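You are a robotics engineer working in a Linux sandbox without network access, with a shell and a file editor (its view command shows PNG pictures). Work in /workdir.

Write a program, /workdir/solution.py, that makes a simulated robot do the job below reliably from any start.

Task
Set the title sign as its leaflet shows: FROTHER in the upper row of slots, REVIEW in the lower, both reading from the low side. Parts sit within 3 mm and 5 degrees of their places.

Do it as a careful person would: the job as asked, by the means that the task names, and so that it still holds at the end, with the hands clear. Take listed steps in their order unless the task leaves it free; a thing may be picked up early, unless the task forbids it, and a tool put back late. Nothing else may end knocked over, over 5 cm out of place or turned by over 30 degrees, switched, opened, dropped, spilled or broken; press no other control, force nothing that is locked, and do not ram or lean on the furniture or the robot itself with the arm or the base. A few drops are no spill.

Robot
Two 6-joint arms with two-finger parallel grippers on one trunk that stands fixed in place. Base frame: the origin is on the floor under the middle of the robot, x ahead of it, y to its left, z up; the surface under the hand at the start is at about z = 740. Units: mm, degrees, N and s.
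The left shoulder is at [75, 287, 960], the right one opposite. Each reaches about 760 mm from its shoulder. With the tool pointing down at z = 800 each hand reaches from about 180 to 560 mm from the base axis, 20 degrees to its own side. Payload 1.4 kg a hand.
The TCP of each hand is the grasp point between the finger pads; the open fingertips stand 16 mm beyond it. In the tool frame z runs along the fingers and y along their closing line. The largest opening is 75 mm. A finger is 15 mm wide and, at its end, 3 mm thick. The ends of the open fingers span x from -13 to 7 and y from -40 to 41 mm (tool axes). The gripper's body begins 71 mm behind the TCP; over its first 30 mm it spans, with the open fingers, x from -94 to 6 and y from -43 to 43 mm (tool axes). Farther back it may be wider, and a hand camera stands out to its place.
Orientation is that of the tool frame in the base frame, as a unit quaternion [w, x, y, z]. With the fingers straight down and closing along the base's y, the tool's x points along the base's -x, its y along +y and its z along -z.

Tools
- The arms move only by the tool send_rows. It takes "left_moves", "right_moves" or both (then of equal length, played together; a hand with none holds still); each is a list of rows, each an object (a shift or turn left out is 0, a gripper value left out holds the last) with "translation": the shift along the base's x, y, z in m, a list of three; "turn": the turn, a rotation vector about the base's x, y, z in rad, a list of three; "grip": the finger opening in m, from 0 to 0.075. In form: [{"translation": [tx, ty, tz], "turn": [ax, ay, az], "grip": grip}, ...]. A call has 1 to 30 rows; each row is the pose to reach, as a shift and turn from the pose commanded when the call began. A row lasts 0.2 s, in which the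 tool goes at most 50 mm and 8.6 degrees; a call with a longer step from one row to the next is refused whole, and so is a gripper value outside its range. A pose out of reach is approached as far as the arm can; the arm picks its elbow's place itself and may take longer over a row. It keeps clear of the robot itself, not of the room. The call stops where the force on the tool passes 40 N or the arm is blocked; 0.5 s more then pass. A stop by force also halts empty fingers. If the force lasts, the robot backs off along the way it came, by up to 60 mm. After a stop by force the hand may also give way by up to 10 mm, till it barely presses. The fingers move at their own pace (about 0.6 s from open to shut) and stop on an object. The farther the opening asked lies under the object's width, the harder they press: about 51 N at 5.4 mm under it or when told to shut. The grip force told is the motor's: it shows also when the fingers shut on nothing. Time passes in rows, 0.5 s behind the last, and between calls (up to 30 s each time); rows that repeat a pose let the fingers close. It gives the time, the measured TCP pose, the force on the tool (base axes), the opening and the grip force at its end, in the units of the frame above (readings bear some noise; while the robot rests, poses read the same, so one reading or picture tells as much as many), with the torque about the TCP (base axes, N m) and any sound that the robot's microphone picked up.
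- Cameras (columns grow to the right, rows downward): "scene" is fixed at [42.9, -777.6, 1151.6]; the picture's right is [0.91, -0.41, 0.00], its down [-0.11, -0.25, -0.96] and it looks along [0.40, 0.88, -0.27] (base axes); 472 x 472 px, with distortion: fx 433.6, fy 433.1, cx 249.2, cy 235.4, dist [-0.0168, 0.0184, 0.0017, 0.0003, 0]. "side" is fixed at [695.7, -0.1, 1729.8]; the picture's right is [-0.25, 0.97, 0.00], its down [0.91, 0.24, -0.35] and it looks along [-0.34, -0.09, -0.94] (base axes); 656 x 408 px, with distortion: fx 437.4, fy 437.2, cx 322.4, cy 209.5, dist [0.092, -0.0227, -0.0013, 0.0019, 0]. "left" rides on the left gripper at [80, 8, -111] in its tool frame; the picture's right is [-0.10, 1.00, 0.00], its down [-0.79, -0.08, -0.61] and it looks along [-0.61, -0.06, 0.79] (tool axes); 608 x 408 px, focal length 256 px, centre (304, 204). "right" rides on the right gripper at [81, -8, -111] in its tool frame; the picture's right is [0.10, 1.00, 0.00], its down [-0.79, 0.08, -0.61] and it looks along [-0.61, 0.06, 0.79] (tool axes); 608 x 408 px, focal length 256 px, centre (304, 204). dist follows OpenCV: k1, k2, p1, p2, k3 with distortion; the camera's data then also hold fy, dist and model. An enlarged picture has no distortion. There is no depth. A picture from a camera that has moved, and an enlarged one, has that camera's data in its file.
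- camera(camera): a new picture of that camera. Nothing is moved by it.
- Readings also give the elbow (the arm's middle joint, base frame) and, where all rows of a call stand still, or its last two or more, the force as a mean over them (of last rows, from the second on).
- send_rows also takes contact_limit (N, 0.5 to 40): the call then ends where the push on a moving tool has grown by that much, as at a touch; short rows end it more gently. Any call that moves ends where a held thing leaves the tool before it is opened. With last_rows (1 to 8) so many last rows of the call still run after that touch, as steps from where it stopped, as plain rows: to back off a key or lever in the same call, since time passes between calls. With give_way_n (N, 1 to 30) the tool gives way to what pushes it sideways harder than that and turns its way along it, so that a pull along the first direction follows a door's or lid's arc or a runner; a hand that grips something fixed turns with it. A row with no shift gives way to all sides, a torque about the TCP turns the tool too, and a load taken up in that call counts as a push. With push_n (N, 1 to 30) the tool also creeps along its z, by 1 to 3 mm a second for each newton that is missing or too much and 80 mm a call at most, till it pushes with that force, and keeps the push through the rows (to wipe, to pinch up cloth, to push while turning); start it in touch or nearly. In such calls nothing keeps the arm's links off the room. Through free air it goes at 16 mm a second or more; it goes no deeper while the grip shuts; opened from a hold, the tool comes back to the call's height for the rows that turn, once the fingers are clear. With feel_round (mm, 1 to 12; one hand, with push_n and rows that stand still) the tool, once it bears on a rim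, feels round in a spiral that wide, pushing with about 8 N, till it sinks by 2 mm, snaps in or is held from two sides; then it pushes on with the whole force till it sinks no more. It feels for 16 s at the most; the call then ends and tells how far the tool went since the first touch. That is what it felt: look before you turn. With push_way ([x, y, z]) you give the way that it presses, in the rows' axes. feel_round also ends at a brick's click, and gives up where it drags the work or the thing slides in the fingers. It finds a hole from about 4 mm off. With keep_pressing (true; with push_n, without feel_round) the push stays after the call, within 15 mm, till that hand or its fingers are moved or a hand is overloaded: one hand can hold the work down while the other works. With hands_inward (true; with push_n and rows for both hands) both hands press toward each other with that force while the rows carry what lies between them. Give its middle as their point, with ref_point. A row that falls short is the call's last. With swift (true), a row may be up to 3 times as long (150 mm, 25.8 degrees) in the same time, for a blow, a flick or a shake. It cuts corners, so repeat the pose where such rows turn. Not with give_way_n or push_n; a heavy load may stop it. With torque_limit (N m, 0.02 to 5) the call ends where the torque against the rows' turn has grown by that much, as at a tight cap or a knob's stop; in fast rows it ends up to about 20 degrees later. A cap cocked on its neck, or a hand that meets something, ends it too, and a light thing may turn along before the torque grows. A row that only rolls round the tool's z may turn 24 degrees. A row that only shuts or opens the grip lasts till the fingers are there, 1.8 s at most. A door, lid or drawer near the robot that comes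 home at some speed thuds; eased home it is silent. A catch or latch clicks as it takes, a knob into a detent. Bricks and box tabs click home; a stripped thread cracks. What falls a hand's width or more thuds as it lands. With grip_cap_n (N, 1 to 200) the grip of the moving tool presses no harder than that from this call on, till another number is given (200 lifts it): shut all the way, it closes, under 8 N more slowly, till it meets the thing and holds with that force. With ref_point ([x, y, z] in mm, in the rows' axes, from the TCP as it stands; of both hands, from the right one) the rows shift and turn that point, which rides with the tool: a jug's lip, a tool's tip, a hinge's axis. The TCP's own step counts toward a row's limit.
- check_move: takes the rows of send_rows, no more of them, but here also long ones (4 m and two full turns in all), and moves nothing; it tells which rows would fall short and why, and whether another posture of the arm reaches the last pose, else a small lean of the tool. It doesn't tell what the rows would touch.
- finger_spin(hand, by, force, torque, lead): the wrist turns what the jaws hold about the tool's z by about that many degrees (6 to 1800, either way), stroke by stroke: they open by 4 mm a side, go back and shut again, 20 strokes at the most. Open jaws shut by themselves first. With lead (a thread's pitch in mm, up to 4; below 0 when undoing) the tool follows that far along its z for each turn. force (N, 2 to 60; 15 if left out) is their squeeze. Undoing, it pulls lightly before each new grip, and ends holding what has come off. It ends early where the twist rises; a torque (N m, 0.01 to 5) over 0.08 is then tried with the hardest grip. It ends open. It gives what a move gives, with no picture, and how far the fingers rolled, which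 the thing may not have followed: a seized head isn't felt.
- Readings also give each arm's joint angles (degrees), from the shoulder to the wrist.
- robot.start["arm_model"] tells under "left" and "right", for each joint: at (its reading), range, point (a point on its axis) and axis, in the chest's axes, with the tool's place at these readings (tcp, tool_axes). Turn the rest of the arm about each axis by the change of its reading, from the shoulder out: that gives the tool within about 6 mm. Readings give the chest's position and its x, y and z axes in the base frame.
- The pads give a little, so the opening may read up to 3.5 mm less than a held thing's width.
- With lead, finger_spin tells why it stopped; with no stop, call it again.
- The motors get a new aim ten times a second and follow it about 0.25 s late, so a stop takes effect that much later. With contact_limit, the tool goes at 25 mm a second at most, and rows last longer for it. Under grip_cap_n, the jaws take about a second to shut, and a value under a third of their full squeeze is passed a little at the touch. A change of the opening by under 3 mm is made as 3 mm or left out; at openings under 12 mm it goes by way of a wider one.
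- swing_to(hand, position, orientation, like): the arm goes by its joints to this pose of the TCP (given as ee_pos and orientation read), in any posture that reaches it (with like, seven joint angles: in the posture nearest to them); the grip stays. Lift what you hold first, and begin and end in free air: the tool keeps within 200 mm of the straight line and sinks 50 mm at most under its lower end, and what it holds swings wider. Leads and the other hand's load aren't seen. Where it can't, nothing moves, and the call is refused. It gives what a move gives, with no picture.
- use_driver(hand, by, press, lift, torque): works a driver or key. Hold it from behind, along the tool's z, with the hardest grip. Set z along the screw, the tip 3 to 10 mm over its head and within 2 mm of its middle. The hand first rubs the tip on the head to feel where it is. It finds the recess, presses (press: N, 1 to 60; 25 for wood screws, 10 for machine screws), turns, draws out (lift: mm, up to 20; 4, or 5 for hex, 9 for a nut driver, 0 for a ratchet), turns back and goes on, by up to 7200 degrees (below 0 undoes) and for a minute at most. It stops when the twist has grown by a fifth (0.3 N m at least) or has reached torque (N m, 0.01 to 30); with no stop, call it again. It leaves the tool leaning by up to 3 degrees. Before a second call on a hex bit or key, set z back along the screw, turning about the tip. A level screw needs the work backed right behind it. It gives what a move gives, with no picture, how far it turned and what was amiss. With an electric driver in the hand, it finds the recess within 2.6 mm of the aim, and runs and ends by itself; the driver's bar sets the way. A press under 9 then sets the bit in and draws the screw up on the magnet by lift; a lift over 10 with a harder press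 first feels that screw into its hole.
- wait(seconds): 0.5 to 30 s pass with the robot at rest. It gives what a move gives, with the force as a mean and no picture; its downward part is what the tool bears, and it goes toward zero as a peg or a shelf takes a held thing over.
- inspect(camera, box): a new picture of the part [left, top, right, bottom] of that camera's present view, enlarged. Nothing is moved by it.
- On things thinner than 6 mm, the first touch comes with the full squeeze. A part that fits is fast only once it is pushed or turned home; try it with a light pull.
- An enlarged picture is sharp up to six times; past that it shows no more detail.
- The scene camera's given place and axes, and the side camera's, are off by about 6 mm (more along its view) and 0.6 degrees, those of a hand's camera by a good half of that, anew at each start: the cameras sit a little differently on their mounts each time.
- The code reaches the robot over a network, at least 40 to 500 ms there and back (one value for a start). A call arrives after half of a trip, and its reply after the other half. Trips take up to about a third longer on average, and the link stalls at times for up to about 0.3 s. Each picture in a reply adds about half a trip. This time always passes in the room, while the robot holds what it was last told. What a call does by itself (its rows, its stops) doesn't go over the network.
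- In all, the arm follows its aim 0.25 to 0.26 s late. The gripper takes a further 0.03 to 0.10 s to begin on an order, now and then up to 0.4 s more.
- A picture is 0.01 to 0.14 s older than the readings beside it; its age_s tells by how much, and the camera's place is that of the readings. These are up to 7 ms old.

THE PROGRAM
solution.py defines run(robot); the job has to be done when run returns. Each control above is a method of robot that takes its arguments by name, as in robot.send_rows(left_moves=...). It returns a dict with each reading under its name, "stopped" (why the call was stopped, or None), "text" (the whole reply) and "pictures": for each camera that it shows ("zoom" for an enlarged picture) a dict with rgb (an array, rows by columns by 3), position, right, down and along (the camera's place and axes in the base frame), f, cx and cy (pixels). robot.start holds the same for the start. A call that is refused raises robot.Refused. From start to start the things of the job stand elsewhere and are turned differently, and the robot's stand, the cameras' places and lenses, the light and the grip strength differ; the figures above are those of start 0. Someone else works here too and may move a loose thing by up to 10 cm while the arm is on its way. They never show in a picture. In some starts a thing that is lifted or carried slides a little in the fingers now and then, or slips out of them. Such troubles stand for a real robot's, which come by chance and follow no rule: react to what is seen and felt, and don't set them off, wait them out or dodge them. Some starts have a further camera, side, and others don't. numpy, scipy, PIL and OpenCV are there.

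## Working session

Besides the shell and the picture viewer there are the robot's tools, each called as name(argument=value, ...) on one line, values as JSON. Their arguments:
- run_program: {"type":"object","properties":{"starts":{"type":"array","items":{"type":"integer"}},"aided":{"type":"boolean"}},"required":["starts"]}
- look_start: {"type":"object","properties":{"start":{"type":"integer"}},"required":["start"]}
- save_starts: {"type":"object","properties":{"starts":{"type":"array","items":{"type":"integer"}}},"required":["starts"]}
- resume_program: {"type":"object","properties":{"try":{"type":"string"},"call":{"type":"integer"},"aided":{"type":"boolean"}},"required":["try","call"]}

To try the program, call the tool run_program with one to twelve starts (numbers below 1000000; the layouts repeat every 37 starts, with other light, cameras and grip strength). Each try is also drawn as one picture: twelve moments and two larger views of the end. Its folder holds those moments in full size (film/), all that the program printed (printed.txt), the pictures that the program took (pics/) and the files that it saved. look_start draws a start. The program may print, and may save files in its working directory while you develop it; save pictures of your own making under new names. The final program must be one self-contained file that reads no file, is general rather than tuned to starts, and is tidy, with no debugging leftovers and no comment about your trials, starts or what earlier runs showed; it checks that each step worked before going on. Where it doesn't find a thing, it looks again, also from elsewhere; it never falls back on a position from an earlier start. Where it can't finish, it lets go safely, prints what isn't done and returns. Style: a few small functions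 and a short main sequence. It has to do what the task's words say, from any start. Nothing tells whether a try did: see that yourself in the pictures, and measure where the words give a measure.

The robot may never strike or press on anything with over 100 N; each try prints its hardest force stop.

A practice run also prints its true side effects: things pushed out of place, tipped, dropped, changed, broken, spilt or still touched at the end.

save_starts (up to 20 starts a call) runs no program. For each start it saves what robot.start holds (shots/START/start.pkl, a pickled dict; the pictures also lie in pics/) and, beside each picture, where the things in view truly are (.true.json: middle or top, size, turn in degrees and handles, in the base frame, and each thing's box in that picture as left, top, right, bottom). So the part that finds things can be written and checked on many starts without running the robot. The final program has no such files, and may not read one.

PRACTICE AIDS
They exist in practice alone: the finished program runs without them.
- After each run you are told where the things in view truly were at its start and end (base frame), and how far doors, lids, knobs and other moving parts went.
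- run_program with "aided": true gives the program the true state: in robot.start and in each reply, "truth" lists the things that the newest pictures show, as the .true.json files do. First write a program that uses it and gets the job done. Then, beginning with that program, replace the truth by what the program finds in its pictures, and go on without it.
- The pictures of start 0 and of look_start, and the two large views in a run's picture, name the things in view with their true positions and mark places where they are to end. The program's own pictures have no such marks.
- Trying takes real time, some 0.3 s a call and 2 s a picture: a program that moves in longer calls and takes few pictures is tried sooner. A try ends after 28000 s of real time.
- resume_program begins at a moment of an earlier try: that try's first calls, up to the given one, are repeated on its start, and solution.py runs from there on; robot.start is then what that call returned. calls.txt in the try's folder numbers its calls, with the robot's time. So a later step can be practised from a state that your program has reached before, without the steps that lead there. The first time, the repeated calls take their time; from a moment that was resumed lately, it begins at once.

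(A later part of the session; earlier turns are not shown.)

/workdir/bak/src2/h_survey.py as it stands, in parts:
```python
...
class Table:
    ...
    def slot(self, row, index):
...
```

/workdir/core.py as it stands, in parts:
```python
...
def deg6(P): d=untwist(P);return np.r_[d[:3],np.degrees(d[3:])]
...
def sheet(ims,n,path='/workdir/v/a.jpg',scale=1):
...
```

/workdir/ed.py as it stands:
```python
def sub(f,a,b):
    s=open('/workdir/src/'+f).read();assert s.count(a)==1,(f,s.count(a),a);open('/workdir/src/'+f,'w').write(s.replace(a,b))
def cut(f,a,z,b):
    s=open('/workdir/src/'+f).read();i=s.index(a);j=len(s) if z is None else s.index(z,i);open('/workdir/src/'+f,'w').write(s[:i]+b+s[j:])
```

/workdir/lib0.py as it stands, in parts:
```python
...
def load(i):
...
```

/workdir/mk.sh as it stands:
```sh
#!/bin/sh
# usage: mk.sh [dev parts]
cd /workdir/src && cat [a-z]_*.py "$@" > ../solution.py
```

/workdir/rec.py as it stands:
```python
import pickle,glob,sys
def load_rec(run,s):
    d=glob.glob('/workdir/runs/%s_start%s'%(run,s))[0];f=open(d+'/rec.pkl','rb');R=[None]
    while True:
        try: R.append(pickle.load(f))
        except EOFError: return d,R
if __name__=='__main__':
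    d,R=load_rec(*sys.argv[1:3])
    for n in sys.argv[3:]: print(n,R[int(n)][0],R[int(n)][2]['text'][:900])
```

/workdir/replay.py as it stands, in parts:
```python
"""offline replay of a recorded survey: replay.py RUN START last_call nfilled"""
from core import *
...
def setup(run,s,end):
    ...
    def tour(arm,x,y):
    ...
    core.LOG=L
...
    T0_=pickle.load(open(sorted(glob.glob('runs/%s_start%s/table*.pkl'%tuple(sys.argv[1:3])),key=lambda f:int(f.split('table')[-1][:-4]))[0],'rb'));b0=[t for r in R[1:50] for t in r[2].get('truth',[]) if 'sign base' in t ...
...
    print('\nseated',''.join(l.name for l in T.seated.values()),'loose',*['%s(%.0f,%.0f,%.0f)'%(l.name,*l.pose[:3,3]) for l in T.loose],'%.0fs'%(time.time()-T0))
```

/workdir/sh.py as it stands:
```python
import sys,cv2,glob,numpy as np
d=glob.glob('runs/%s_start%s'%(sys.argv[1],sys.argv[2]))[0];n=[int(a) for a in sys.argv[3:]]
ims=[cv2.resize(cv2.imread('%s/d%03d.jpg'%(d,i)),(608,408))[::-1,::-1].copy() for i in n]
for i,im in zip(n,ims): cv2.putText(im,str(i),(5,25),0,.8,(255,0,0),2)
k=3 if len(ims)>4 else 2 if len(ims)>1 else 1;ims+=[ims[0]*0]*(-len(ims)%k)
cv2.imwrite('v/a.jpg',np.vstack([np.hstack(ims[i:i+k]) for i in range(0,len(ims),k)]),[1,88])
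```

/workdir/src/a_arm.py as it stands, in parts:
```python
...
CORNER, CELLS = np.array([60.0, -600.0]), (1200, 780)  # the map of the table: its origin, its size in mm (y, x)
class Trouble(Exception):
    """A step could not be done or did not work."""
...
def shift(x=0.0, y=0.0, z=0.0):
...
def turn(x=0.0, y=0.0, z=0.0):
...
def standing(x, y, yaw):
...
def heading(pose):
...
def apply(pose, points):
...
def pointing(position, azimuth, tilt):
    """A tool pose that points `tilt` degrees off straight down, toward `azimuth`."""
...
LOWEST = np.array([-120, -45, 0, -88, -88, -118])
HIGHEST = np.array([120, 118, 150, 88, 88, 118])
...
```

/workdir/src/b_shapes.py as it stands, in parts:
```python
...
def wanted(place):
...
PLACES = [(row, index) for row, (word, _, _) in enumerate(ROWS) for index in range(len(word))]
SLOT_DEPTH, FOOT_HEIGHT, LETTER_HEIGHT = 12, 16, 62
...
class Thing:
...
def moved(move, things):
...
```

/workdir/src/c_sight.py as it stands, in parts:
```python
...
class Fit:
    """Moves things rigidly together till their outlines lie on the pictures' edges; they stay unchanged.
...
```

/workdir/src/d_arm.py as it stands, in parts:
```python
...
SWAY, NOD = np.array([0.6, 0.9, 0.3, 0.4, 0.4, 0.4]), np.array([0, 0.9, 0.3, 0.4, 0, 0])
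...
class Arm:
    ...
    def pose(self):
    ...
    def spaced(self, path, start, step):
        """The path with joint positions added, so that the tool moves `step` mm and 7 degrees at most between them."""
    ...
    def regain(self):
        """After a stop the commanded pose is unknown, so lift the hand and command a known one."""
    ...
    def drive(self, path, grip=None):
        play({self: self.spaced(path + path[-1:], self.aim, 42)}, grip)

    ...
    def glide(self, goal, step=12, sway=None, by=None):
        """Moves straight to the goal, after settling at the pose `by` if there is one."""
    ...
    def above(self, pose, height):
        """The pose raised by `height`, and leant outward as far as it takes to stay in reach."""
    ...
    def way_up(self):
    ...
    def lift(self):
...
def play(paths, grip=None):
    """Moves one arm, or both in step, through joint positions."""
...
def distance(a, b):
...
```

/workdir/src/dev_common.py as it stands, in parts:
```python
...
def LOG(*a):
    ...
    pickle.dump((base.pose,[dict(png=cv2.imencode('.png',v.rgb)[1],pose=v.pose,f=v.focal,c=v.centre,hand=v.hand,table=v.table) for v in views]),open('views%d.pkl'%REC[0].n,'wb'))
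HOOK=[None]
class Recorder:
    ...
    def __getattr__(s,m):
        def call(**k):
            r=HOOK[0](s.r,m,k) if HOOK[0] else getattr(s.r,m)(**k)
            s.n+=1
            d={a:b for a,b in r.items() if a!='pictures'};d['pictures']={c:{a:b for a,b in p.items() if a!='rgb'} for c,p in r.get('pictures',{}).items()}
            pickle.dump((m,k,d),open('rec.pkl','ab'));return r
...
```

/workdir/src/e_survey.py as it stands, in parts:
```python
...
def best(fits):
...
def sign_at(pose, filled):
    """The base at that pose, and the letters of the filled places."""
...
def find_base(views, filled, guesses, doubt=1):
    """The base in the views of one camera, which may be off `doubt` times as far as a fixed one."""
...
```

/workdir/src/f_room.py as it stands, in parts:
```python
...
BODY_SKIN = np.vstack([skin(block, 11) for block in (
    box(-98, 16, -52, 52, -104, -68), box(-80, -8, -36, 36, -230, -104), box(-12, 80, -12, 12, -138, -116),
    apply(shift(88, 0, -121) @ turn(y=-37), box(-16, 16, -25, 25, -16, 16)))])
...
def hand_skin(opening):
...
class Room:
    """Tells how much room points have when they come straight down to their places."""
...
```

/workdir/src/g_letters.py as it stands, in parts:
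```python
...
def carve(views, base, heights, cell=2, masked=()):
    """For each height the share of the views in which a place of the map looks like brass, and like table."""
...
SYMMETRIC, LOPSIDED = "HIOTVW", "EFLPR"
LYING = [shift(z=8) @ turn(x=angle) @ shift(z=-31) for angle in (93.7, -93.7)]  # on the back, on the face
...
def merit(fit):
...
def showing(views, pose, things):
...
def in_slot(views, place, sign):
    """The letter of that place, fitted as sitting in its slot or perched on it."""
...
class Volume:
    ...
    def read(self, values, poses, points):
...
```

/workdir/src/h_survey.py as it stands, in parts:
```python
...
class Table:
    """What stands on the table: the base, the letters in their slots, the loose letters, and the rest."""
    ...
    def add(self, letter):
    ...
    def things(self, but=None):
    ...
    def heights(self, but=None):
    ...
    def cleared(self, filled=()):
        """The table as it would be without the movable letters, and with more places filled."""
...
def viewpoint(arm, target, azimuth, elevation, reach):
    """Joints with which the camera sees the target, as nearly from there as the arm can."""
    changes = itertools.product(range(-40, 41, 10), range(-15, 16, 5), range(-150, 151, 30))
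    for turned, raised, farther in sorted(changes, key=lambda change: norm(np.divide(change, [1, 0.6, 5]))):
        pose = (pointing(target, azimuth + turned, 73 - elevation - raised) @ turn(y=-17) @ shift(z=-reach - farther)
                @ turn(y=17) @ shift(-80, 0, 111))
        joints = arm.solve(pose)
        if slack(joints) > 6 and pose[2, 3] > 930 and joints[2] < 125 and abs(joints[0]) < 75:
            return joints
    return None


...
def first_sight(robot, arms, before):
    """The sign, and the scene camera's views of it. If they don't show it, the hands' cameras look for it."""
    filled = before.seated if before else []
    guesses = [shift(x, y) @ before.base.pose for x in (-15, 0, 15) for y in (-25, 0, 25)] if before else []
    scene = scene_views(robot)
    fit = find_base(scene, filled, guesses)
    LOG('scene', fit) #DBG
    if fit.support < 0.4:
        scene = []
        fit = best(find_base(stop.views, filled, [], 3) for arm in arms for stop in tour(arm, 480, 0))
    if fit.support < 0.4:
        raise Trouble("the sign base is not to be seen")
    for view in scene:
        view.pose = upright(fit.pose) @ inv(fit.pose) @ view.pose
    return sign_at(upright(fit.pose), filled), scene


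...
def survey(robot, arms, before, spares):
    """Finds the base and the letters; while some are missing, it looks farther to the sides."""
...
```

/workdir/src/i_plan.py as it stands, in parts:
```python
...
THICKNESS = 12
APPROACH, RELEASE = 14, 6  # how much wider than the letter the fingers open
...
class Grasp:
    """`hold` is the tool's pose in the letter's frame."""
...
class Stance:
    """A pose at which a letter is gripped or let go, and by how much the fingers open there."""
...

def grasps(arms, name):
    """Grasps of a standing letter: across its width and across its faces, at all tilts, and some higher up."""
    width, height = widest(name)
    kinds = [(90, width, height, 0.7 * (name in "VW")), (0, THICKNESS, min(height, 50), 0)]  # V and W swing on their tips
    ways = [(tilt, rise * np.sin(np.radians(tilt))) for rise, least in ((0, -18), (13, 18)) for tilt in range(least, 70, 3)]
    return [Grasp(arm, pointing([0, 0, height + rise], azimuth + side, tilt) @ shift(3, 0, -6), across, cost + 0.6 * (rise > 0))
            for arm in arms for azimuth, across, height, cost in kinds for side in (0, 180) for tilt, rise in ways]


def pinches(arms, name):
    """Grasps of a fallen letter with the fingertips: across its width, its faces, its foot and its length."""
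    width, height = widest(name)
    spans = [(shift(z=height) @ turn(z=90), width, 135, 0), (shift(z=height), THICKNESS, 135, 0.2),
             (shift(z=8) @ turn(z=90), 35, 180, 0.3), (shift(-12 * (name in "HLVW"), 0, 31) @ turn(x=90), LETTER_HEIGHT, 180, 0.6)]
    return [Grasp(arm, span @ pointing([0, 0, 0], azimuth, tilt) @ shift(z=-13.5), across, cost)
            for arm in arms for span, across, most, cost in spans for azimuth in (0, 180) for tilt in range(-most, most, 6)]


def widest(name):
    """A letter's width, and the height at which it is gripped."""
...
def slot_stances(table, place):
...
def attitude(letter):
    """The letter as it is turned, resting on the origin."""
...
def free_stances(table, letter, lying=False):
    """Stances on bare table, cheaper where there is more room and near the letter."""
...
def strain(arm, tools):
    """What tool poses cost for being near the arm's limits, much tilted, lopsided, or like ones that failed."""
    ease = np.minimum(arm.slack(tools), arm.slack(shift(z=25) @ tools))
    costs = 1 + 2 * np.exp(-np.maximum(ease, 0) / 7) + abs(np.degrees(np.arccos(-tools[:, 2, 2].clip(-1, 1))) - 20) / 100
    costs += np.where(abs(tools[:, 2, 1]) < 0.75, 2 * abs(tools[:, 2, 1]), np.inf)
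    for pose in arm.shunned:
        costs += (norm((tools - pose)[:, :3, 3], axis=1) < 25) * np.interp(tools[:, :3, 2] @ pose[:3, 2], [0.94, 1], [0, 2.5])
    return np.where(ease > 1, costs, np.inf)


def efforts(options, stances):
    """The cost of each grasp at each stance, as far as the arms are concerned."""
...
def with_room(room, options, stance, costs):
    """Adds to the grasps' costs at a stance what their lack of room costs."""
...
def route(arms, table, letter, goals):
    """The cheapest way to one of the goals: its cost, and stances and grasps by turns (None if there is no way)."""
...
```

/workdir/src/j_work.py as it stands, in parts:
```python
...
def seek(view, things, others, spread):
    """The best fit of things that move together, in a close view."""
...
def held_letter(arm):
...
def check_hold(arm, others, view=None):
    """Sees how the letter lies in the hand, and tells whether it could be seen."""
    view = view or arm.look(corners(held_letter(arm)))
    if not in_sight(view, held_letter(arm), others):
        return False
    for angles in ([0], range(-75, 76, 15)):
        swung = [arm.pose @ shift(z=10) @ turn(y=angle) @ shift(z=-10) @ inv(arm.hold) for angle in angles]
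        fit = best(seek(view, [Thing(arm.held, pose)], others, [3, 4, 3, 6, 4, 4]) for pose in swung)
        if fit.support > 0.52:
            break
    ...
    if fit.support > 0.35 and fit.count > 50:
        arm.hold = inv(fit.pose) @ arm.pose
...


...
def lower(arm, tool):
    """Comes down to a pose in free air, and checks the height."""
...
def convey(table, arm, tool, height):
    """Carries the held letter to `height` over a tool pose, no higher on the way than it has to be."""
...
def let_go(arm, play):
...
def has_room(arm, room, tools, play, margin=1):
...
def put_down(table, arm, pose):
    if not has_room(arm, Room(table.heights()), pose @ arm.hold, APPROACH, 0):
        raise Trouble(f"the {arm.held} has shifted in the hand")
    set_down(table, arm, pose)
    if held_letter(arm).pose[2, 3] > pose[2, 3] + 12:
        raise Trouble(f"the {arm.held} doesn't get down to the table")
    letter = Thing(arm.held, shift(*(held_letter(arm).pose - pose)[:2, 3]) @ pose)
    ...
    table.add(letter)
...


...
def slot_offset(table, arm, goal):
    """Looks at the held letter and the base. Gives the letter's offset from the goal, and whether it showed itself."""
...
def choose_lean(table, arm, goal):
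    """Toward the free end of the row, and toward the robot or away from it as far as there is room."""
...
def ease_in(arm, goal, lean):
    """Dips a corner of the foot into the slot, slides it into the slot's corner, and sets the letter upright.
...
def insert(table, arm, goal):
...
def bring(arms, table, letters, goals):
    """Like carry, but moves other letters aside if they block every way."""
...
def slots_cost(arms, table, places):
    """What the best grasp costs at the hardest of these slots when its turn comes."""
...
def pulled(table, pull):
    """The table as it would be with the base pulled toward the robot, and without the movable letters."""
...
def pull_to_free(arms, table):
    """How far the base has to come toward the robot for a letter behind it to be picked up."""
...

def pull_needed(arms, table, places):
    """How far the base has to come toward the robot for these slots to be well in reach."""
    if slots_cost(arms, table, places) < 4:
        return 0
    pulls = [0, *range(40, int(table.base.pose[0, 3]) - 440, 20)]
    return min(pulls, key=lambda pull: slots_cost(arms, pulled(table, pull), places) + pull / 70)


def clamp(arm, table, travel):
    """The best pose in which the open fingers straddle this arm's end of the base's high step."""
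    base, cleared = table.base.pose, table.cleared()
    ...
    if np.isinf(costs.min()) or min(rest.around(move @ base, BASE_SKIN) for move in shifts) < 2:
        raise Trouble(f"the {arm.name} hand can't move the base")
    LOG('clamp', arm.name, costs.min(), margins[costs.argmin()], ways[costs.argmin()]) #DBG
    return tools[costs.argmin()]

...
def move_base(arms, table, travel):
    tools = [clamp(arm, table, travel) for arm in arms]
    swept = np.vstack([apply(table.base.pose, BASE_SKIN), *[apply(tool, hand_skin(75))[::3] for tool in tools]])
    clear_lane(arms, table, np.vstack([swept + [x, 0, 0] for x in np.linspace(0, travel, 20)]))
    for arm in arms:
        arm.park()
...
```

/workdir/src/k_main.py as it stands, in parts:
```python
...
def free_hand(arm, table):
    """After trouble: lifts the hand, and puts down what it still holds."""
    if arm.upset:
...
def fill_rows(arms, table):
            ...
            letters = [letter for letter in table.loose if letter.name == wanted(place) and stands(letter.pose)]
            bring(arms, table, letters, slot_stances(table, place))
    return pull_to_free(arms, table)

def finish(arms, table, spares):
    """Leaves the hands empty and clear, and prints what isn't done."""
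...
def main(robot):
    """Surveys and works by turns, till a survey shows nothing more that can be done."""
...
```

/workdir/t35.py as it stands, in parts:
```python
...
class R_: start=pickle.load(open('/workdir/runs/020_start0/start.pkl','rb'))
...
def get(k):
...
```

```bash
cd /workdir; sed -i 's/fit.support < 0.36/fit.support < 0.4/' src/h_survey.py; python3 - <<'EOF'
s=open('replay.py').read()
s=s.replace("    T=core.survey(Rb,arms,PLACES[:int(sys.argv[4])],[])","""    _,R=load_rec(*sys.argv[1:3]);b=[t for r in R[int(sys.argv[3])-12:int(sys.argv[3])] for t in r[2].get('truth',[]) if 'sign base' in t['name']][0]
    T0_=pickle.load(open(sorted(glob.glob('runs/%s_start%s/table*.pkl'%tuple(sys.argv[1:3])),key=lambda f:int(f.split('table')[-1][:-4]))[0],'rb'));b0=[t for r in R[1:50] for t in r[2].get('truth',[]) if 'sign base' in t['name']][0]
    sg=sign_at(standing(*np.array(b['centre'][:2])+T0_['base'][:2,3]-b0['centre'][:2]+5,b['yaw']),PLACES[:int(sys.argv[4])])
    T=core.survey(Rb,arms,Table(sg[0],sg[1:],None,None),[])""")
open('replay.py','w').write(s)
EOF
export OMP_NUM_THREADS=1; (timeout 550 python3 replay.py 026 12 1687 13 > /tmp/o1 2>&1 &  timeout 550 python3 replay.py 026 17 1025 13 > /tmp/o2 2>&1; wait); cat /tmp/o1 /tmp/o2 | cut -c1-1200
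```

```text
tour left 1 12s
tour right 1 12s
lR 0.61/1573 lR 0.73/191 lR 0.61/1519 lR 0.60/1436 lR 0.65/1461 lR 0.57/2049 lR 0.64/1486 l 0.61/1574 l 0.73/194 l 0.61/1517 l 0.60/1436 l 0.65/1462 l 0.57/2048 l 0.64/1486 rR 0.67/1530 rR 0.72/188 rR 0.70/1140 rR 0.71/1188 rR 0.65/2006 rR 0.66/1827 rR 0.72/1537 r 0.67/1529 r 0.71/191 r 0.70/1140 r 0.71/1189 r 0.65/2006 r 0.66/1827 r 0.72/1537 l 0.61/1594 l 0.63/348 l 0.60/1659 l 0.60/1588 l 0.64/1623 l 0.56/2285 l 0.62/1565 r 0.67/1529 r 0.63/305 r 0.70/1220 r 0.70/1268 r 0.65/2088 r 0.66/1908 r 0.71/1537 
F 0.68/1818 z0.2 | R 0.70/1788 z0.3 | O 0.67/1717 z0.0 | T 0.70/1609 z0.1 | H 0.70/1929 z0.1 | E 0.68/1670 z0.1 | R 0.69/1433 z0.1 | R 0.69/1093 z0.5 | E 0.67/949 z0.3 | V 0.61/875 z0.2 | I 0.64/573 z0.1 | E 0.65/694 z0.2 | W 0.61/728 z0.2 | 
 named L:500/+160 P:953/+79

seated FROTHERREVIEW loose L(277,-242,740) P(278,-18,739) 44s
tour left 1 13s
tour right 1 13s
lR 0.15/274 lR 0.05/62 lR 0.15/57 lR 0.17/246 lR 0.16/947 Traceback (most recent call last):
  File "/workdir/replay.py", line 42, in <module>
    T=core.survey(Rb,arms,Table(sg[0],sg[1:],None,None),[])
  File "/workdir/src/h_survey.py", line 146, in survey
    views = bring_together(scene, tours, sign)
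  File "/workdir/src/h_survey.py", line 126, in bring_together
    calibrate(arm, stops, sign, rough=True)
    ~~~~~~~~~^^^^^^^^^^^^^^^^^^^^^^^^^^^^^^
  File "/workdir/src/e_survey.py", line 75, in calibrate
    raise Trouble(f"the {arm.name} camera doesn't find the sign base")
core.Trouble: the left camera doesn't find the sign base
```

```bash
cd /workdir; export OMP_NUM_THREADS=1; cat > t64.py <<'EOF'
from replay import *
import replay
replay.T0=time.time()
Rb,arms=setup(sys.argv[1],sys.argv[2],int(sys.argv[3]))
_,R=load_rec(*sys.argv[1:3])
print([(t['centre'],t['yaw']) for r in R[int(sys.argv[3])-12:int(sys.argv[3])] for t in r[2].get('truth',[]) if 'sign base' in t['name']][:1])
for a in arms:
    for stop in core.tour(a,0,0):
        t=time.time();f=find_base(stop.views,PLACES[:int(sys.argv[4])],[],3);print(f.pose[:3,3].round(),'%.0f s%.2f n%d %.0fs'%(heading(f.pose),f.support,f.count,time.time()-t),end=' | ',flush=True)
EOF
( (timeout 280 python3 replay.py 026 17 599 13; timeout 280 python3 replay.py 026 2 255 13 ) > /tmp/o1 2>&1 & (timeout 250 python3 t64.py 026 17 56 0;  timeout 320 python3 t64.py 026 12 1687 13) > /tmp/o2 2>&1; wait); grep -v "^lR" /tmp/o1 | cut -c1-600; cat /tmp/o2
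```

```text
tour left 4 12s
tour right 4 12s
F 0.57/988 z0.2 | R 0.65/1345 z0.1 | O 0.68/1572 z0.0 | T 0.68/1653 z0.1 | H 0.69/2093 z0.2 | E 0.69/1995 z0.2 | R 0.72/1936 z0.3 | R 0.65/300 z-0.0 | E 0.59/438 z0.1 | V 0.65/727 z0.1 | I 0.69/613 z0.2 | E 0.70/762 z0.3 | W 0.66/1160 z0.5 | 
 named L:727/+189 P:1293/+96

seated FROTHERREVIEW loose L(385,-211,739) P(385,14,740) 54s
tour left 1 13s
tour right 1 13s
F 0.70/1845 z0.2 | R 0.69/1836 z0.3 | O 0.70/1830 z0.1 | T 0.70/1625 z0.2 | H 0.70/1981 z0.2 | E 0.66/1964 z0.3 | R 0.70/1783 z0.3 | R 0.10/917 z2.5 | E 0.11/722 z-1.0 | V 0.11/679 z0.2 | I 0.13/541 z-1.0 | E 0.13/624 z-2.7 | W 0.10/797 z-1.9 | 
 named I:879/+352 L:681/+291 E:1537/+119 E:1013/+95 V:1549/+732 R:1207/+117 P:702/+80 W:808/+483

seated FROTHER loose I(438,-335,740) L(275,-244,739) E(369,-231,739) E(317,-169,739) V(421,-124,740) R(394,-49,740) P(276,-19,740) W(419,73,740) 68s
[([604.0, -137.0, 781.0], 91.0)]
tour left 1 1s
[ 624. -161.  714.] -91 s0.35 n667 2s | [466.  69. 716.] 178 s0.30 n532 2s | [ 642. -201.  727.] -87 s0.30 n580 2s | [ 647. -187.  718.] -91 s0.38 n629 2s | [ 629. -225.  750.] 90 s0.37 n555 2s | [ 545. -415.  753.] -14 s0.33 n467 2s | [ 628. -164.  731.] 89 s0.43 n463 2s | tour right 1 15s
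[ 604. -152.  739.] 85 s0.86 n422 2s | [272. -72. 740.] -96 s0.24 n626 2s | [ 597. -171.  722.] 85 s0.80 n472 2s | [643. -28. 668.] -94 s0.34 n645 2s | [ 597. -153.  731.] 85 s0.77 n470 2s | [ 600. -136.  738.] 86 s0.79 n514 2s | [ 601. -136.  739.] 85 s0.80 n454 2s | [([542.0, 0.0, 781.0], 82.0)]
tour left 1 1s
[545. -10. 745.] 84 s0.61 n1574 6s | [ 259. -305.  741.] -88 s0.23 n2226 7s | [ 198. -163.  631.] -89 s0.26 n2429 6s | [644. 121. 761.] -179 s0.23 n2193 6s | [ 546. -124.  703.] 86 s0.15 n1723 5s | [ 532. -266.  776.] -94 s0.19 n1168 4s | [741. 140. 657.] -179 s0.24 n2332 7s | tour right 1 42s
[503.  -6. 723.] -98 s0.16 n2573 7s | [329. 154. 759.] -6 s0.08 n1843 4s | [155.  43. 691.] -88 s0.12 n2134 5s | [ 685. -185.  742.] -92 s0.16 n2138 5s | [531.  -3. 734.] 78 s0.57 n2027 7s | [549.  70. 723.] 79 s0.49 n2224 5s | [ 679. -147.  719.] -96 s0.14 n2595 5s | 
```

```bash
cd /workdir; python3 rec.py 026 2 2394 | cut -c1-700; python3 sh.py 026 2 117 118
```

```text
2394 send_rows t: 4263.8
left_ee_pos: [380.7, 358.3, 1088.4]
left_orientation: [0.339, -0.08, 0.937, 0.029]
left_wrist_force: [-0.2, -0.6, 0.5]
left_torque: [0.01, 0.01, 0.01]
left_gripper_width: 0.0
left_grip_force: 44.8
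left_joint angles: [-10.5, -11.4, 0.0, 96.1, 55.6, 89.6, -0.5]
left_elbow: [28.2, 293.9, 1219.1]
right_ee_pos: [349.7, -73.4, 912.2]
right_orientation: [-0.341, 0.211, 0.896, 0.191]
right_wrist_force: [-1.0, -0.5, -0.9]
right_torque: [-0.01, -0.02, 0.01]
right_gripper_width: 31.2
right_grip_force: 58.4
right_joint angles: [18.3, 49.3, 0.0, 70.3, 87.2, 51.1, 35.2]
right_elbow: [269.0, -230.9, 1132.0]
right hand out of reach, approached as far as the arm can: row 2 (row 2: joint 4 at its end (1 is at the shoulder); short by 41.0 mm and 2.0 degrees)
right joints allow a turn about the tool's z of: [80.0, -10.0]
chest position: [-0.0, -0.0, 960.1]
chest axes: [[1.0, 0.0, 0.0], [0.0, 1.0, 
```

View /workdir/v/a.jpg

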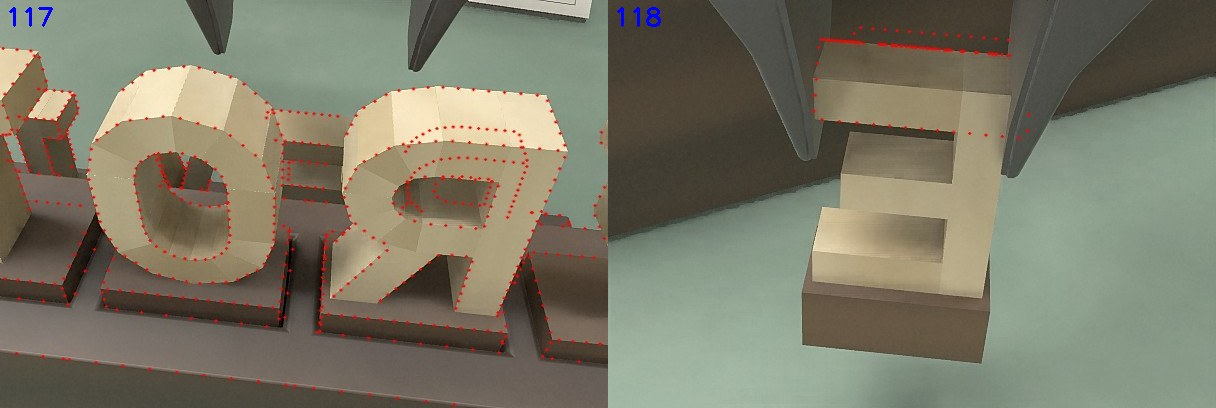

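```bash
cd /workdir; cat > /tmp/e5.py <<'EOF'
import sys; sys.path.insert(0,'/workdir')
from ed import *
sub('d_arm.py','''        play({self: self.spaced(path + path[-1:], self.aim, 42)}, grip)''','''        path = np.clip(path + path[-1:], LOWEST + [2, 2, 5, 2, 2, 2], HIGHEST - 2)
        play({self: self.spaced(path, self.aim, 42)}, grip)''')
cut('j_work.py','''    for angles in ([0], range(-75, 76, 15)):''','''    LOG('in hand\'''','''    pose = held_letter(arm).pose
    fit = seek(view, [Thing(arm.held, pose)], others, IN_HAND)
    if fit.support < 0.52:
        swung = [arm.pose @ shift(z=10) @ turn(y=angle) @ shift(z=-10) @ inv(arm.hold) for angle in range(-75, 76, 15)]
        turned = [pose @ turn(z=180)] if arm.held in LOPSIDED else []
        fit = best(seek(view, [Thing(arm.held, guess)], others, IN_HAND) for guess in swung + turned)
''')
sub('g_letters.py','''ON_TABLE, IN_SLOT = [5, 5, 0.3, 0.1, 0.1, 12], [1, 1, 3, 1, 1, 1]  # how far a letter may be off its guess''','''# How far a letter may be off its guess:
ON_TABLE, IN_SLOT, IN_HAND = [5, 5, 0.3, 0.1, 0.1, 12], [1, 1, 3, 1, 1, 1], [3, 4, 3, 6, 4, 4]''')
cut('j_work.py','def put_down','def slot_offset','''def need_room(table, arm, pose, play):
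    if not has_room(arm, Room(table.heights()), pose @ arm.hold, play, 0):
        raise Trouble(f"the {arm.held} has shifted in the hand")


def put_down(table, arm, pose):
    need_room(table, arm, pose, APPROACH)
    convey(table, arm, pose @ arm.hold, 30)
    check_hold(arm, table.things())
    need_room(table, arm, pose, 0)
    arm.glide(shift(z=-9) @ pose @ arm.hold, step=5)
    LOG('down', deg6(inv(pose) @ held_letter(arm).pose)) #DBG
    if held_letter(arm).pose[2, 3] > pose[2, 3] + 12:
        raise Trouble(f"the {arm.held} doesn't get down to the table")
    letter = Thing(arm.held, shift(*(held_letter(arm).pose - pose)[:2, 3]) @ pose)
    let_go(arm, APPROACH)
    table.add(letter)
    return letter


''')
sub('j_work.py','''    if not has_room(arm, room, goal @ arm.hold, 0, 0):
        raise Trouble(f"the {arm.held} has shifted in the hand")
    for sideways''','''    for sideways''')
cut('j_work.py','def insert(','        bias = np.clip','''def insert(table, arm, goal):
    hover, bias, shown = SLOT_DEPTH + 22, np.zeros(2), False
    for _ in range(7):
        need_room(table, arm, goal, 0)
        if shown:
            arm.glide(arm.above(goal @ arm.hold, hover), sway=SWAY)
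        else:
            convey(table, arm, goal @ arm.hold, hover)
        slot_offset(table, arm, goal)
        need_room(table, arm, goal, 0)
        lean = choose_lean(table, arm, goal) #DBG
        ease_in(arm, goal @ shift(*bias), choose_lean(table, arm, goal))
        offset, shown = slot_offset(table, arm, goal)
        LOG('RES', arm.held, lean, bias, offset, 'MISS' if offset[2] >= 7 else '') #DBG
        if offset[2] < (SLOT_DEPTH - 2 if norm(offset[:2]) < 1.8 else 7) and norm(offset[:2]) < 9:
            table.add(Thing(arm.held, goal))
            return let_go(arm, RELEASE)
''')
cut('k_main.py','def free_hand','def astray','''def free_hand(arm, table):
    """After trouble: lifts the hand, and puts down what it still holds."""
    if arm.upset:
        arm.regain()
    if arm.held and arm.opening > 5:
        check_hold(arm, table.things())
        letter, room = held_letter(arm), Room(table.heights())
        for lying in (False, True):
            stances = free_stances(table, letter, lying)
            costs = efforts([Grasp(arm, arm.hold, arm.opening, 0)], stances)[:, 0] if stances else []
            for i in np.argsort(costs)[:np.isfinite(costs).sum()]:
                if has_room(arm, room, stances[i].pose @ arm.hold, APPROACH, 4):
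                    put_down(table, arm, stances[i].pose)
                    return
        arm.drive(arm.way_up() + [arm.rest])
    arm.held = None


''')
EOF
echo not yet
```

```text
not yet
```

```bash
cd /workdir; python3 - <<'EOF'
s=open('/tmp/e5.py').read()
i=s.index("cut('k_main.py','def free_hand'")
s=s[:i]+r"""
cut('k_main.py','def free_hand','def astray','''def resting_place(table, arm):
    \"\"\"Where the held letter can be put down: standing if that is possible, else lying, else as it hangs.\"\"\"
    letter, room = held_letter(arm), Room(table.heights())
    for attitudes in (None, LYING, [attitude(letter)]):
        stances = free_stances(table, letter, attitudes)
        costs = efforts([Grasp(arm, arm.hold, arm.opening, 0)], stances)[:, 0]
        for i in np.argsort(costs)[:np.isfinite(costs).sum()]:
            if has_room(arm, room, stances[i].pose @ arm.hold, APPROACH, 4):
                return stances[i].pose
    raise Trouble(f"there is no room to put the {arm.held} down")


def free_hand(arm, table):
    \"\"\"After trouble: lifts the hand, and puts down what it still holds.\"\"\"
    if arm.upset:
        arm.regain()
    if arm.held and arm.opening > 5:
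        check_hold(arm, table.things())
        put_down(table, arm, resting_place(table, arm))
    arm.held = None


''')
cut('i_plan.py','def free_stances','def strain','''def free_stances(table, letter, attitudes=None):
    \"\"\"Stances on bare table, upright or in these attitudes; cheaper where there is more room and near the letter.\"\"\"
    least_gap, overhangs = 48 if attitudes else 34, ndimage.maximum_filter(table.clutter > 40, 61)
    gaps = ndimage.distance_transform_edt(table.bare & (table.heights(but=letter) == 0) & ~overhangs)
    spots = [(x, y, gaps[int(y - CORNER[1]), int(x - CORNER[0])])
             for x in range(240, 580, 25) for y in range(-350, 301, 25)]
    return [Stance(standing(x, y, yaw) @ pose,
                   max(least_gap + 21 - gap, 0) / 30 + distance(standing(x, y, 0), letter.pose) / 1000)
            for x, y, gap in spots if gap > least_gap for yaw in range(0, 360, 30) for pose in attitudes or [np.eye(4)]]


''')
sub('i_plan.py','''        options, stances = pinches(arms, letter.name), firsts + goals + free_stances(table, letter, lying=True)''','''        attitudes = LYING + ([attitude(letter)] if abs(letter.pose[2, 1]) < 0.3 else [])
        options, stances = pinches(arms, letter.name), firsts + goals + free_stances(table, letter, attitudes)''')
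cut('i_plan.py','def efforts','def with_room','''def efforts(options, stances):
    \"\"\"The cost of each grasp at each stance, as far as the arms are concerned.\"\"\"
    poses = np.reshape([stance.pose for stance in stances], (-1, 4, 4))
    costs, askew = np.array([stance.cost for stance in stances]), np.array([stance.askew for stance in stances], bool)
    return np.transpose([strain(grasp.arm, poses @ grasp.hold) + grasp.cost
                         + np.where(askew & (grasp.width > THICKNESS), np.inf, costs) for grasp in options])


''')
sub('h_survey.py','carve(views, things[0], (0,)))','carve(views, things[0], (0,), masked=things[1:]))')
sub('j_work.py','LETTER_HEIGHT + 10, :2]','LETTER_HEIGHT + 6, :2]')
sub('j_work.py','[0] > 45]','[0] > 38]')
sub('j_work.py','for move in shifts) < 2:','for move in shifts[1:]) < 2:')
cut('j_work.py','def move_base','    tools = [clamp','''def move_base(arms, table, travel):
    \"\"\"Carries the base along x with both hands; of a long way only half, as the hands have to grip anew.\"\"\"
    travel = travel if abs(travel) < 150 else travel / 2
''')
sub('j_work.py','''        play({arm: [arm.aim] * 2 for arm in arms}, grip=75)
    for arm in arms:
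        arm.lift()''','''        play({arm: [arm.aim] * 2 for arm in arms}, grip=75)
    for thing in [table.base, *table.seated.values()]:
        thing.pose = shift(travel) @ thing.pose
    for arm in arms:
        arm.lift()''')
cut('g_letters.py','def in_slot','def standing_letters','''def in_slot(views, place, sign):
    \"\"\"The letter of that place, fitted as sitting in its slot, as perched on it, or the wrong way round.\"\"\"
    pose, name = slot(sign[0], place), wanted(place)
    close, others = showing(views, pose, []), [thing for thing in sign if distance(thing.pose, pose) > 9]
    faults = [shift(z=SLOT_DEPTH)] + ([turn(z=180)] if name in LOPSIDED else [])
    fits = [Fit(close, [Thing(name, pose @ fault)], IN_SLOT, (6, 3), others) for fault in [np.eye(4), *faults]]
    LOG('slot', place, fits[0], *[merit(f) for f in fits], deg6(inv(pose) @ fits[0].pose)) #DBG
    return max(fits, key=lambda fit: merit(fit) + 30 * (fit is fits[0]))


''')
"""
open('/tmp/e5.py','w').write(s)
EOF
python3 /tmp/e5.py
python3 - <<'EOF'
import sys; sys.path.insert(0,'/workdir')
from ed import *
sub('dev_common.py',"            r=HOOK[0]","            if time.time()-WALL[0]>WALL[1]: raise KeyError('wall clock')\n            r=HOOK[0]")
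sub('dev_common.py',"HOOK=[None]","HOOK=[None];WALL=[time.time(),80*60]")
EOF
cat > sim.py <<'EOF'
"""planning-only run of main on recorded layouts: sim.py rev k..."""
from t35 import *
import core,copy
def play_layout(k,rev,far=0):
    arms,T=get(k)
    if rev and heading(T.base.pose)<0: T.base.pose=T.base.pose@turn(z=180)
    ev=[];n=[0]
    def pick(table,letter,stance,grasp): table.loose.remove(letter);grasp.arm.held=letter.name;n[0]+=1
    def put_down(table,arm,pose): l=Thing(arm.held,pose);table.add(l);arm.held=None;ev.append(l.name.lower());return l
    def insert(table,arm,goal): table.add(Thing(arm.held,goal));ev.append(arm.held);arm.held=None
    def haul(arms,travel): ev.append('<%.0f>'%travel)
    core.pick,core.put_down,core.insert,core.haul=pick,put_down,insert,haul
    core.survey=lambda *a:(ev.append('|'),T)[1];core.locate_base=core.lower=core.play=lambda *a,**k:None
    for m in('park','travel','look','lift','regain'): setattr(Arm,m,lambda *a,**k:None)
    core.print=lambda s:ev.append(' ['+s[:60]+'] ') if not s.startswith('The sign') else None
    core.ROUNDS=9
    class Rb(R_): Refused=KeyError
    x=T.base.pose[0,3];t=time.time();core.main(Rb)
    print(k,'rev'*rev,'%.0f'%x,''.join(ev),n[0],'%.0fs'%(time.time()-t),flush=True)
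for k in sys.argv[2:]: play_layout(int(k),int(sys.argv[1]))
EOF
export OMP_NUM_THREADS=1; (timeout 570 python3 sim.py 0 15 19 25 5 4 13 > /tmp/o1 2>&1 &  timeout 570 python3 sim.py 1 19 20 25 5 4 13 18 > /tmp/o2 2>&1; wait); cat /tmp/o1 /tmp/o2 | cut -c1-500
```

```text
15  686 |fFROTHErRiw<-100>|eiw<-100>|rReEvViIeEW|<100>|<100>| 25 83s
19  698 |fFoOThHErRewrREVIeEW||| [Not done: R (FROTHER, slot 2)]  20 282s
25  624 |fFRoOTHERrReEVIeEW| 18 25s
5  617 |FrROTHErRrREVIEW| 16 25s
4  613 |fFrROTHErRrREVIEW| 17 20s
13  490 |evFROTHERREVIeEW| 16 19s
19 rev 698 |fFROThHeERevi<-110>|rwe [Looking again, as the I can't be moved out of the way.] | [Looking again, as the I can't be moved out of the way.] | [Looking again, as the I can't be moved out of the way.] | [Looking again, as the I can't be moved out of the way.] | [Looking again, as the I can't be moved out of the way.] | [Looking again, as the I can't be moved out of the way.] | [Looking again, as the I can't be moved out of the way.] | [Looking again, as the I can't be moved out of the 
20 rev 543 |fFROTHER [Looking again, as the left hand can't move the base.] | [Looking again, as the left hand can't move the base.] | [Looking again, as the left hand can't move the base.] | [Looking again, as the left hand can't move the base.] | [Looking again, as the left hand can't move the base.] | [Looking again, as the left hand can't move the base.] | [Looking again, as the left hand can't move the base.] | [Looking again, as the left hand can't move the base.] | [Looking again, as the 
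25 rev 624 |fFrRoOTHErReriw<-80>|REVIeEW|<80>| 22 63s
5 rev 617 |FROTHEReie<-120>|REVIEW|<120>| 16 40s
4 rev 613 |FROTHeErR<-80>|erReEVIeEW|<80>| 19 38s
13 rev 490 |eFROTHERrREvVIeEW| 17 22s
18 rev 609 |FRoOTHER<-60>|REVIeEW|<60>| 15 40s
```

```bash
cd /workdir; cat > t65.py <<'EOF'
from t35 import *
def show(t,name):
    h=t.heights();im=np.dstack([h*2,t.bare*90,t.clutter*3]).astype(np.uint8)
    im=im[150:950][::-1].copy()
    for l in t.loose: cv2.putText(im,l.name,(int(l.pose[0,3]-CORNER[0])+10,int(950-l.pose[1,3]+CORNER[1])),0,.6,(255,255,255),2)
    return im
arms,T=get(19);ims=[show(T,'')]
print([(l.name,l.pose[:2,3].round()) for l in T.loose if l.name=='R'])
print([round(slots_cost(arms,T,[p]),1) for p in PLACES])
for pull in (40,80,120): print(pull,[round(slots_cost(arms,pulled(T,pull),[p]),1) for p in PLACES[:7]])
T.add(Thing('F',slot(T.base,(0,0))));T.loose.remove([l for l in T.loose if l.name=='F'][0])
for l in T.loose:
    if l.name=='R': print(route(arms,T,l,slot_stances(T,(0,1)))[0],route(arms,T.cleared(),l,slot_stances(T,(0,1)))[0])
arms,T=get(20);ims.append(show(T,''))
T=T.cleared(PLACES[:7]);T.loose+=[l for l in get(20)[1].loose if l.name in 'VIW']
print([(p,round(slots_cost(arms,pulled(T,p),PLACES[7:]),1)) for p in (0,40,60,80,100)],pull_needed(arms,T,PLACES[7:]),[(l.name,l.pose[:2,3].round()) for l in T.loose])
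sheet(ims,2)
EOF
OMP_NUM_THREADS=1 python3 t65.py 2>&1 | sed 's/np.float64//g'
```

```text
[('R', array([ 414., -215.])), ('R', array([602.,  18.])), ('R', array([ 547., -151.]))]
[(1.6), (3.3), (2.0), (1.8), (1.8), (1.7), (1.7), (1.4), (1.7), (2.4), (1.3), (1.6), (2.3)]
40 [(1.4), (1.8), (1.8), (1.7), (1.7), (1.6), (1.6)]
80 [(1.3), (1.7), (1.7), (1.6), (1.6), (1.5), (1.5)]
120 [(1.3), (1.6), (1.6), (1.5), (1.5), (1.4), (1.4)]
inf inf
inf inf
inf inf
[(0, (inf)), (40, (3.3)), (60, (2.3)), (80, (2.1)), (100, (2.1))] 60 [('L', array([ 280., -237.])), ('P', array([281., -12.])), ('V', array([ 418., -225.])), ('I', array([ 485., -176.])), ('W', array([382., -47.]))]
```

View /workdir/v/a.jpg

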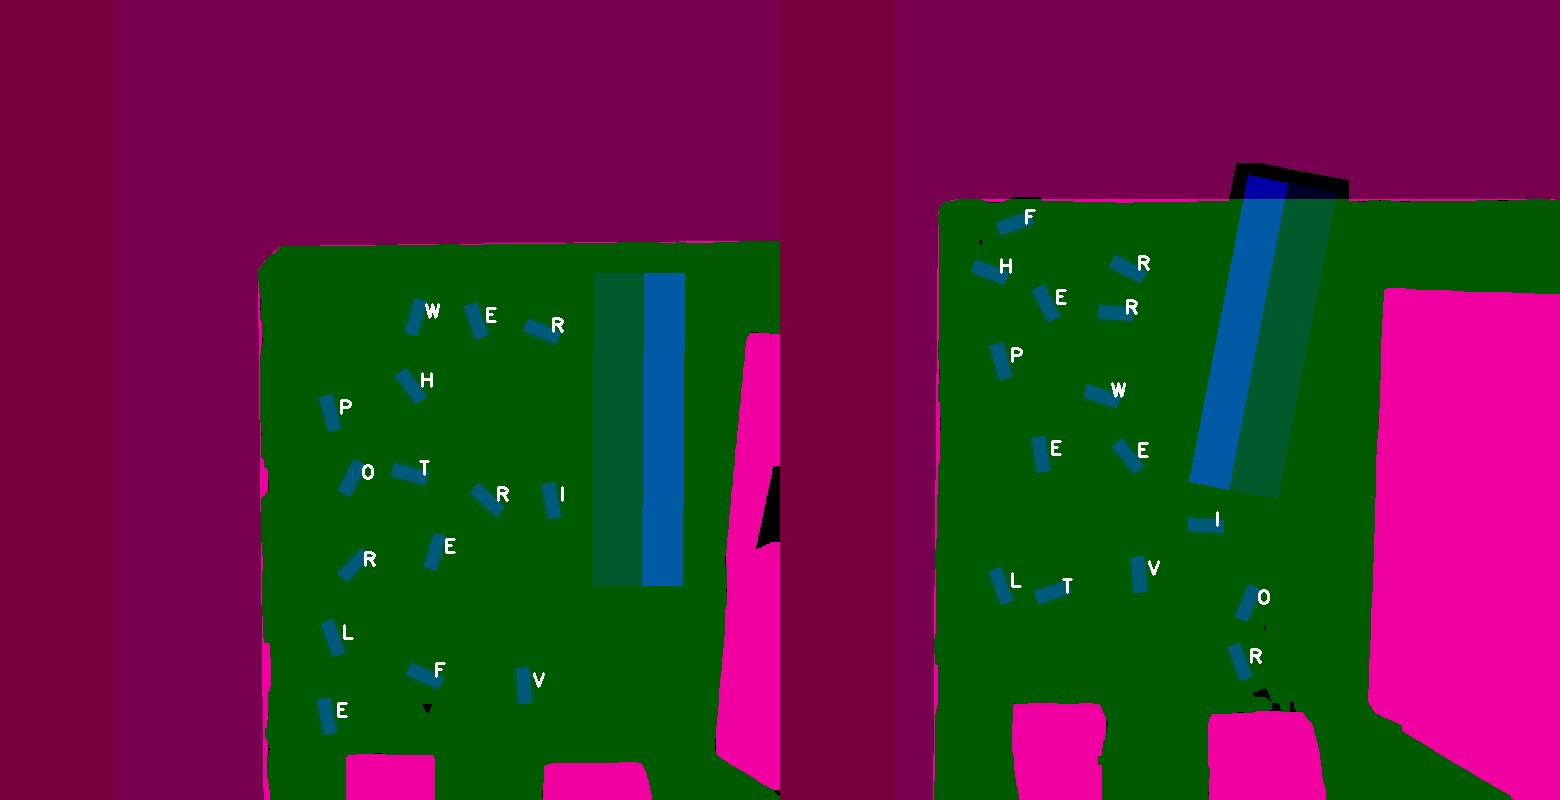

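```bash
cd /workdir; cat > t66.py <<'EOF'
from t35 import *
arms,T=get(19);T=T.cleared(PLACES[:1]);room=Room(T.heights());opts=grasps(arms,'R');st=slot_stances(T,(0,1))
c=with_room(room,opts,st[0],efforts(opts,st)[0])
fs=free_stances(T,Thing('R',standing(400,0,0)));E=efforts(opts,fs)
for i,g in enumerate(opts):
    if np.isfinite(c[i]): print(g.arm.name,g.width,'tilt %.0f'%np.degrees(np.arccos(-g.hold[2,2])),g.cost,'%.1f'%c[i],'low %.0f'%apply(g.hold,hand_skin(g.width+14))[:,2].min(),np.isfinite(E[:,i]).sum())
print(sorted({(round(np.degrees(np.arccos(-g.hold[2,2]))),g.cost,round(apply(g.hold,hand_skin(g.width+14))[:,2].min())) for g in opts if g.width>12})[-14:])
EOF
OMP_NUM_THREADS=1 python3 t66.py 2>&1 | sed 's/np.float64//g'
```

```text
left 32.0 tilt 69 0.0 3.3 low -10 363
[(51, (0.0), 36), (51, (0.6), 46), (54, (0.0), 34), (54, (0.6), 44), (57, (0.0), 25), (57, (0.6), 36), (60, (0.0), 16), (60, (0.6), 27), (63, (0.0), 7), (63, (0.6), 19), (66, (0.0), -2), (66, (0.6), 10), (69, (0.0), -10), (69, (0.6), 2)]
```

```bash
cd /workdir; cat > /tmp/e6.py <<'EOF'
import sys; sys.path.insert(0,'/workdir')
from ed import *
cut('i_plan.py','def grasps(','def pinches','''def grasps(arms, name):
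    """Grasps of a standing letter: across its width and across its faces, at all tilts, and some higher up."""
    width, height = widest(name)
    swings = 0.7 * (name in "VW")  # held by their tips
    kinds, options = [(90, width, height, swings), (0, THICKNESS, min(height, 50), 0)], []
    ways = [(tilt, 0) for tilt in range(-18, 64, 3)] + [(tilt, 13) for tilt in range(18, 67, 3)]
    for arm, (azimuth, across, height, cost), side, (tilt, rise) in itertools.product(arms, kinds, (0, 180), ways):
        hold = pointing([0, 0, height + rise * np.sin(np.radians(tilt))], azimuth + side, tilt) @ shift(3, 0, -6)
        if apply(hold, BODY_SKIN)[:, 2].min() > 5:
            options.append(Grasp(arm, hold, across, cost + 0.6 * (rise > 0)))
    return options


''')
cut('i_plan.py','    costs = 1 + 2 * np.exp','    costs += np.where(abs(tools','''    tilt = np.degrees(np.arccos(-tools[:, 2, 2].clip(-1, 1)))
    costs = 1 + 2 * np.exp(-np.maximum(ease, 0) / 7) + np.interp(tilt, [0, 20, 48, 66, 180], [0.2, 0, 0.3, 2.7, 4])
''')
cut('k_main.py','            bring(arms, table, letters, slot_stances','def finish','''            if not bring(arms, table, letters, slot_stances(table, place)) and (pull := pull_to_free(arms, table)):
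                return pull
    return 0


''')
EOF
python3 /tmp/e6.py; python3 - <<'EOF'
s=open('/workdir/sim.py').read()
s=s.replace("    ev=[];","    T.clutter=np.where((T.clutter==40)&ndimage.maximum_filter(T.bare,121),14,T.clutter).astype(np.uint8);T.clutter[(T.clutter==80)&(cv2.morphologyEx(np.uint8(T.clutter==80),cv2.MORPH_OPEN,np.ones((13,13)))==0)]=14\n    ev=[];").replace("ROUNDS=9","ROUNDS=7")
open('/workdir/sim.py','w').write(s)
EOF
export OMP_NUM_THREADS=1; (timeout 570 python3 sim.py 0 19 20 15 2 12 17 0 1 3 6 7 8 9 > /tmp/o1 2>&1 &  timeout 570 python3 sim.py 0 10 11 13 14 16 18 21 22 23 24 25 4 5 > /tmp/o2 2>&1; wait); cat /tmp/o1 /tmp/o2 | cut -c1-200
```

```text
19  698 | [Looking again, as the left hand can't move the base.] | [Looking again, as the left hand can't move the base.] | [Looking again, as the left hand can't move the base.] | [Looking again, as 
20  543 |FROTHERvie<-60>|REViIEW|<60>| 17 38s
15  686 |FrRoOTHErRiw<-100>|eiw<-100>|rReEvViIeEwW|<100>|<100>| 27 70s
2  596 |FROTHERrvi<-80>|ReEVIeEW|<80>| 18 48s
12  573 |FROTHERrie<-100>|REVIeEW|<100>| 17 47s
17  604 |fFROTHErR<-80>|rREViIEW|<80>| 17 51s
0  554 |FRoOTHERrREVIeEW| 16 20s
1  579 |vfFRoOTHERREVIeEW| 17 16s
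3  560 |vfFROtTHErRrREVIEW| 18 24s
6  565 |fFRoOTHERREViIEW| 16 27s
7  571 |ofFROTHERrREVIEW| 16 29s
8  587 |eefFROThHERrREVIEW| 18 25s
9  572 |fFROThHERREVIEW| 15 26s
10  540 |rfFROTHERrREVIEW| 16 26s
11  590 |ivfFRoOTHERrREVIEW| 18 21s
13  490 |evFROTHERREVIeEW| 16 16s
14  592 |rerFROTHERREVIeEW| 17 18s
16  539 |FROtThHERrREVIeEW| 17 25s
18  609 |FrRoOtTHErRrREVIeEW| 19 32s
21  581 |rfFROTHERrREVIeEW| 17 18s
22  561 |fFRoOTHERReEViIeEW| 18 19s
23  593 |eFrROTHErRrREVIeEW| 18 23s
24  493 |ihFROTHERrReEVIeEW| 18 22s
25  624 |fFRoOTHERrReEVIeEW| 18 26s
4  613 |fFrROTHErRrREVIEW| 17 18s
5  617 |fFrROTHErRrREVIEW| 17 30s
```

```bash
cd /workdir; cat > /tmp/e7.py <<'EOF'
import sys; sys.path.insert(0,'/workdir')
from ed import *
cut('j_work.py','def pull_needed','def clamp','''def pull_needed(arms, table, places):
    """How far the base has to come toward the robot for these slots to be well in reach, if it can be moved."""
    if slots_cost(arms, table, places) < 4 or any(clamp(arm, table, -40) is None for arm in arms):
        return 0
    pulls = [0, *range(40, int(table.base.pose[0, 3]) - 440, 20)]
    return min(pulls, key=lambda pull: slots_cost(arms, pulled(table, pull), places) + pull / 70)


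''')
sub('j_work.py','''        raise Trouble(f"the {arm.name} hand can't move the base")
''','''        return None
''')
sub('j_work.py','''straddle this arm's end of the base's high step."""''','''straddle this arm's end of the base's high step, if there is one."""''')
sub('j_work.py','''    tools = [clamp(arm, table, travel) for arm in arms]
''','''    tools = [clamp(arm, table, travel) for arm in arms]
    if any(tool is None for tool in tools):
        raise Trouble("the hands can't move the base")
''')
EOF
python3 /tmp/e7.py; sed -i 's/^    ev=\[\];/    if k==19: T.base.pose=shift(-10)@T.base.pose\n    ev=[];/' sim.py; OMP_NUM_THREADS=1 timeout 500 python3 sim.py 0 19 | cut -c1-300; ./mk.sh dev_common.py; python3 -c "import solution"
```

```text
19  688 |fFoOTHErRrReEVIEW||| [Not done: R (FROTHER, slot 2)]  17 43s
```

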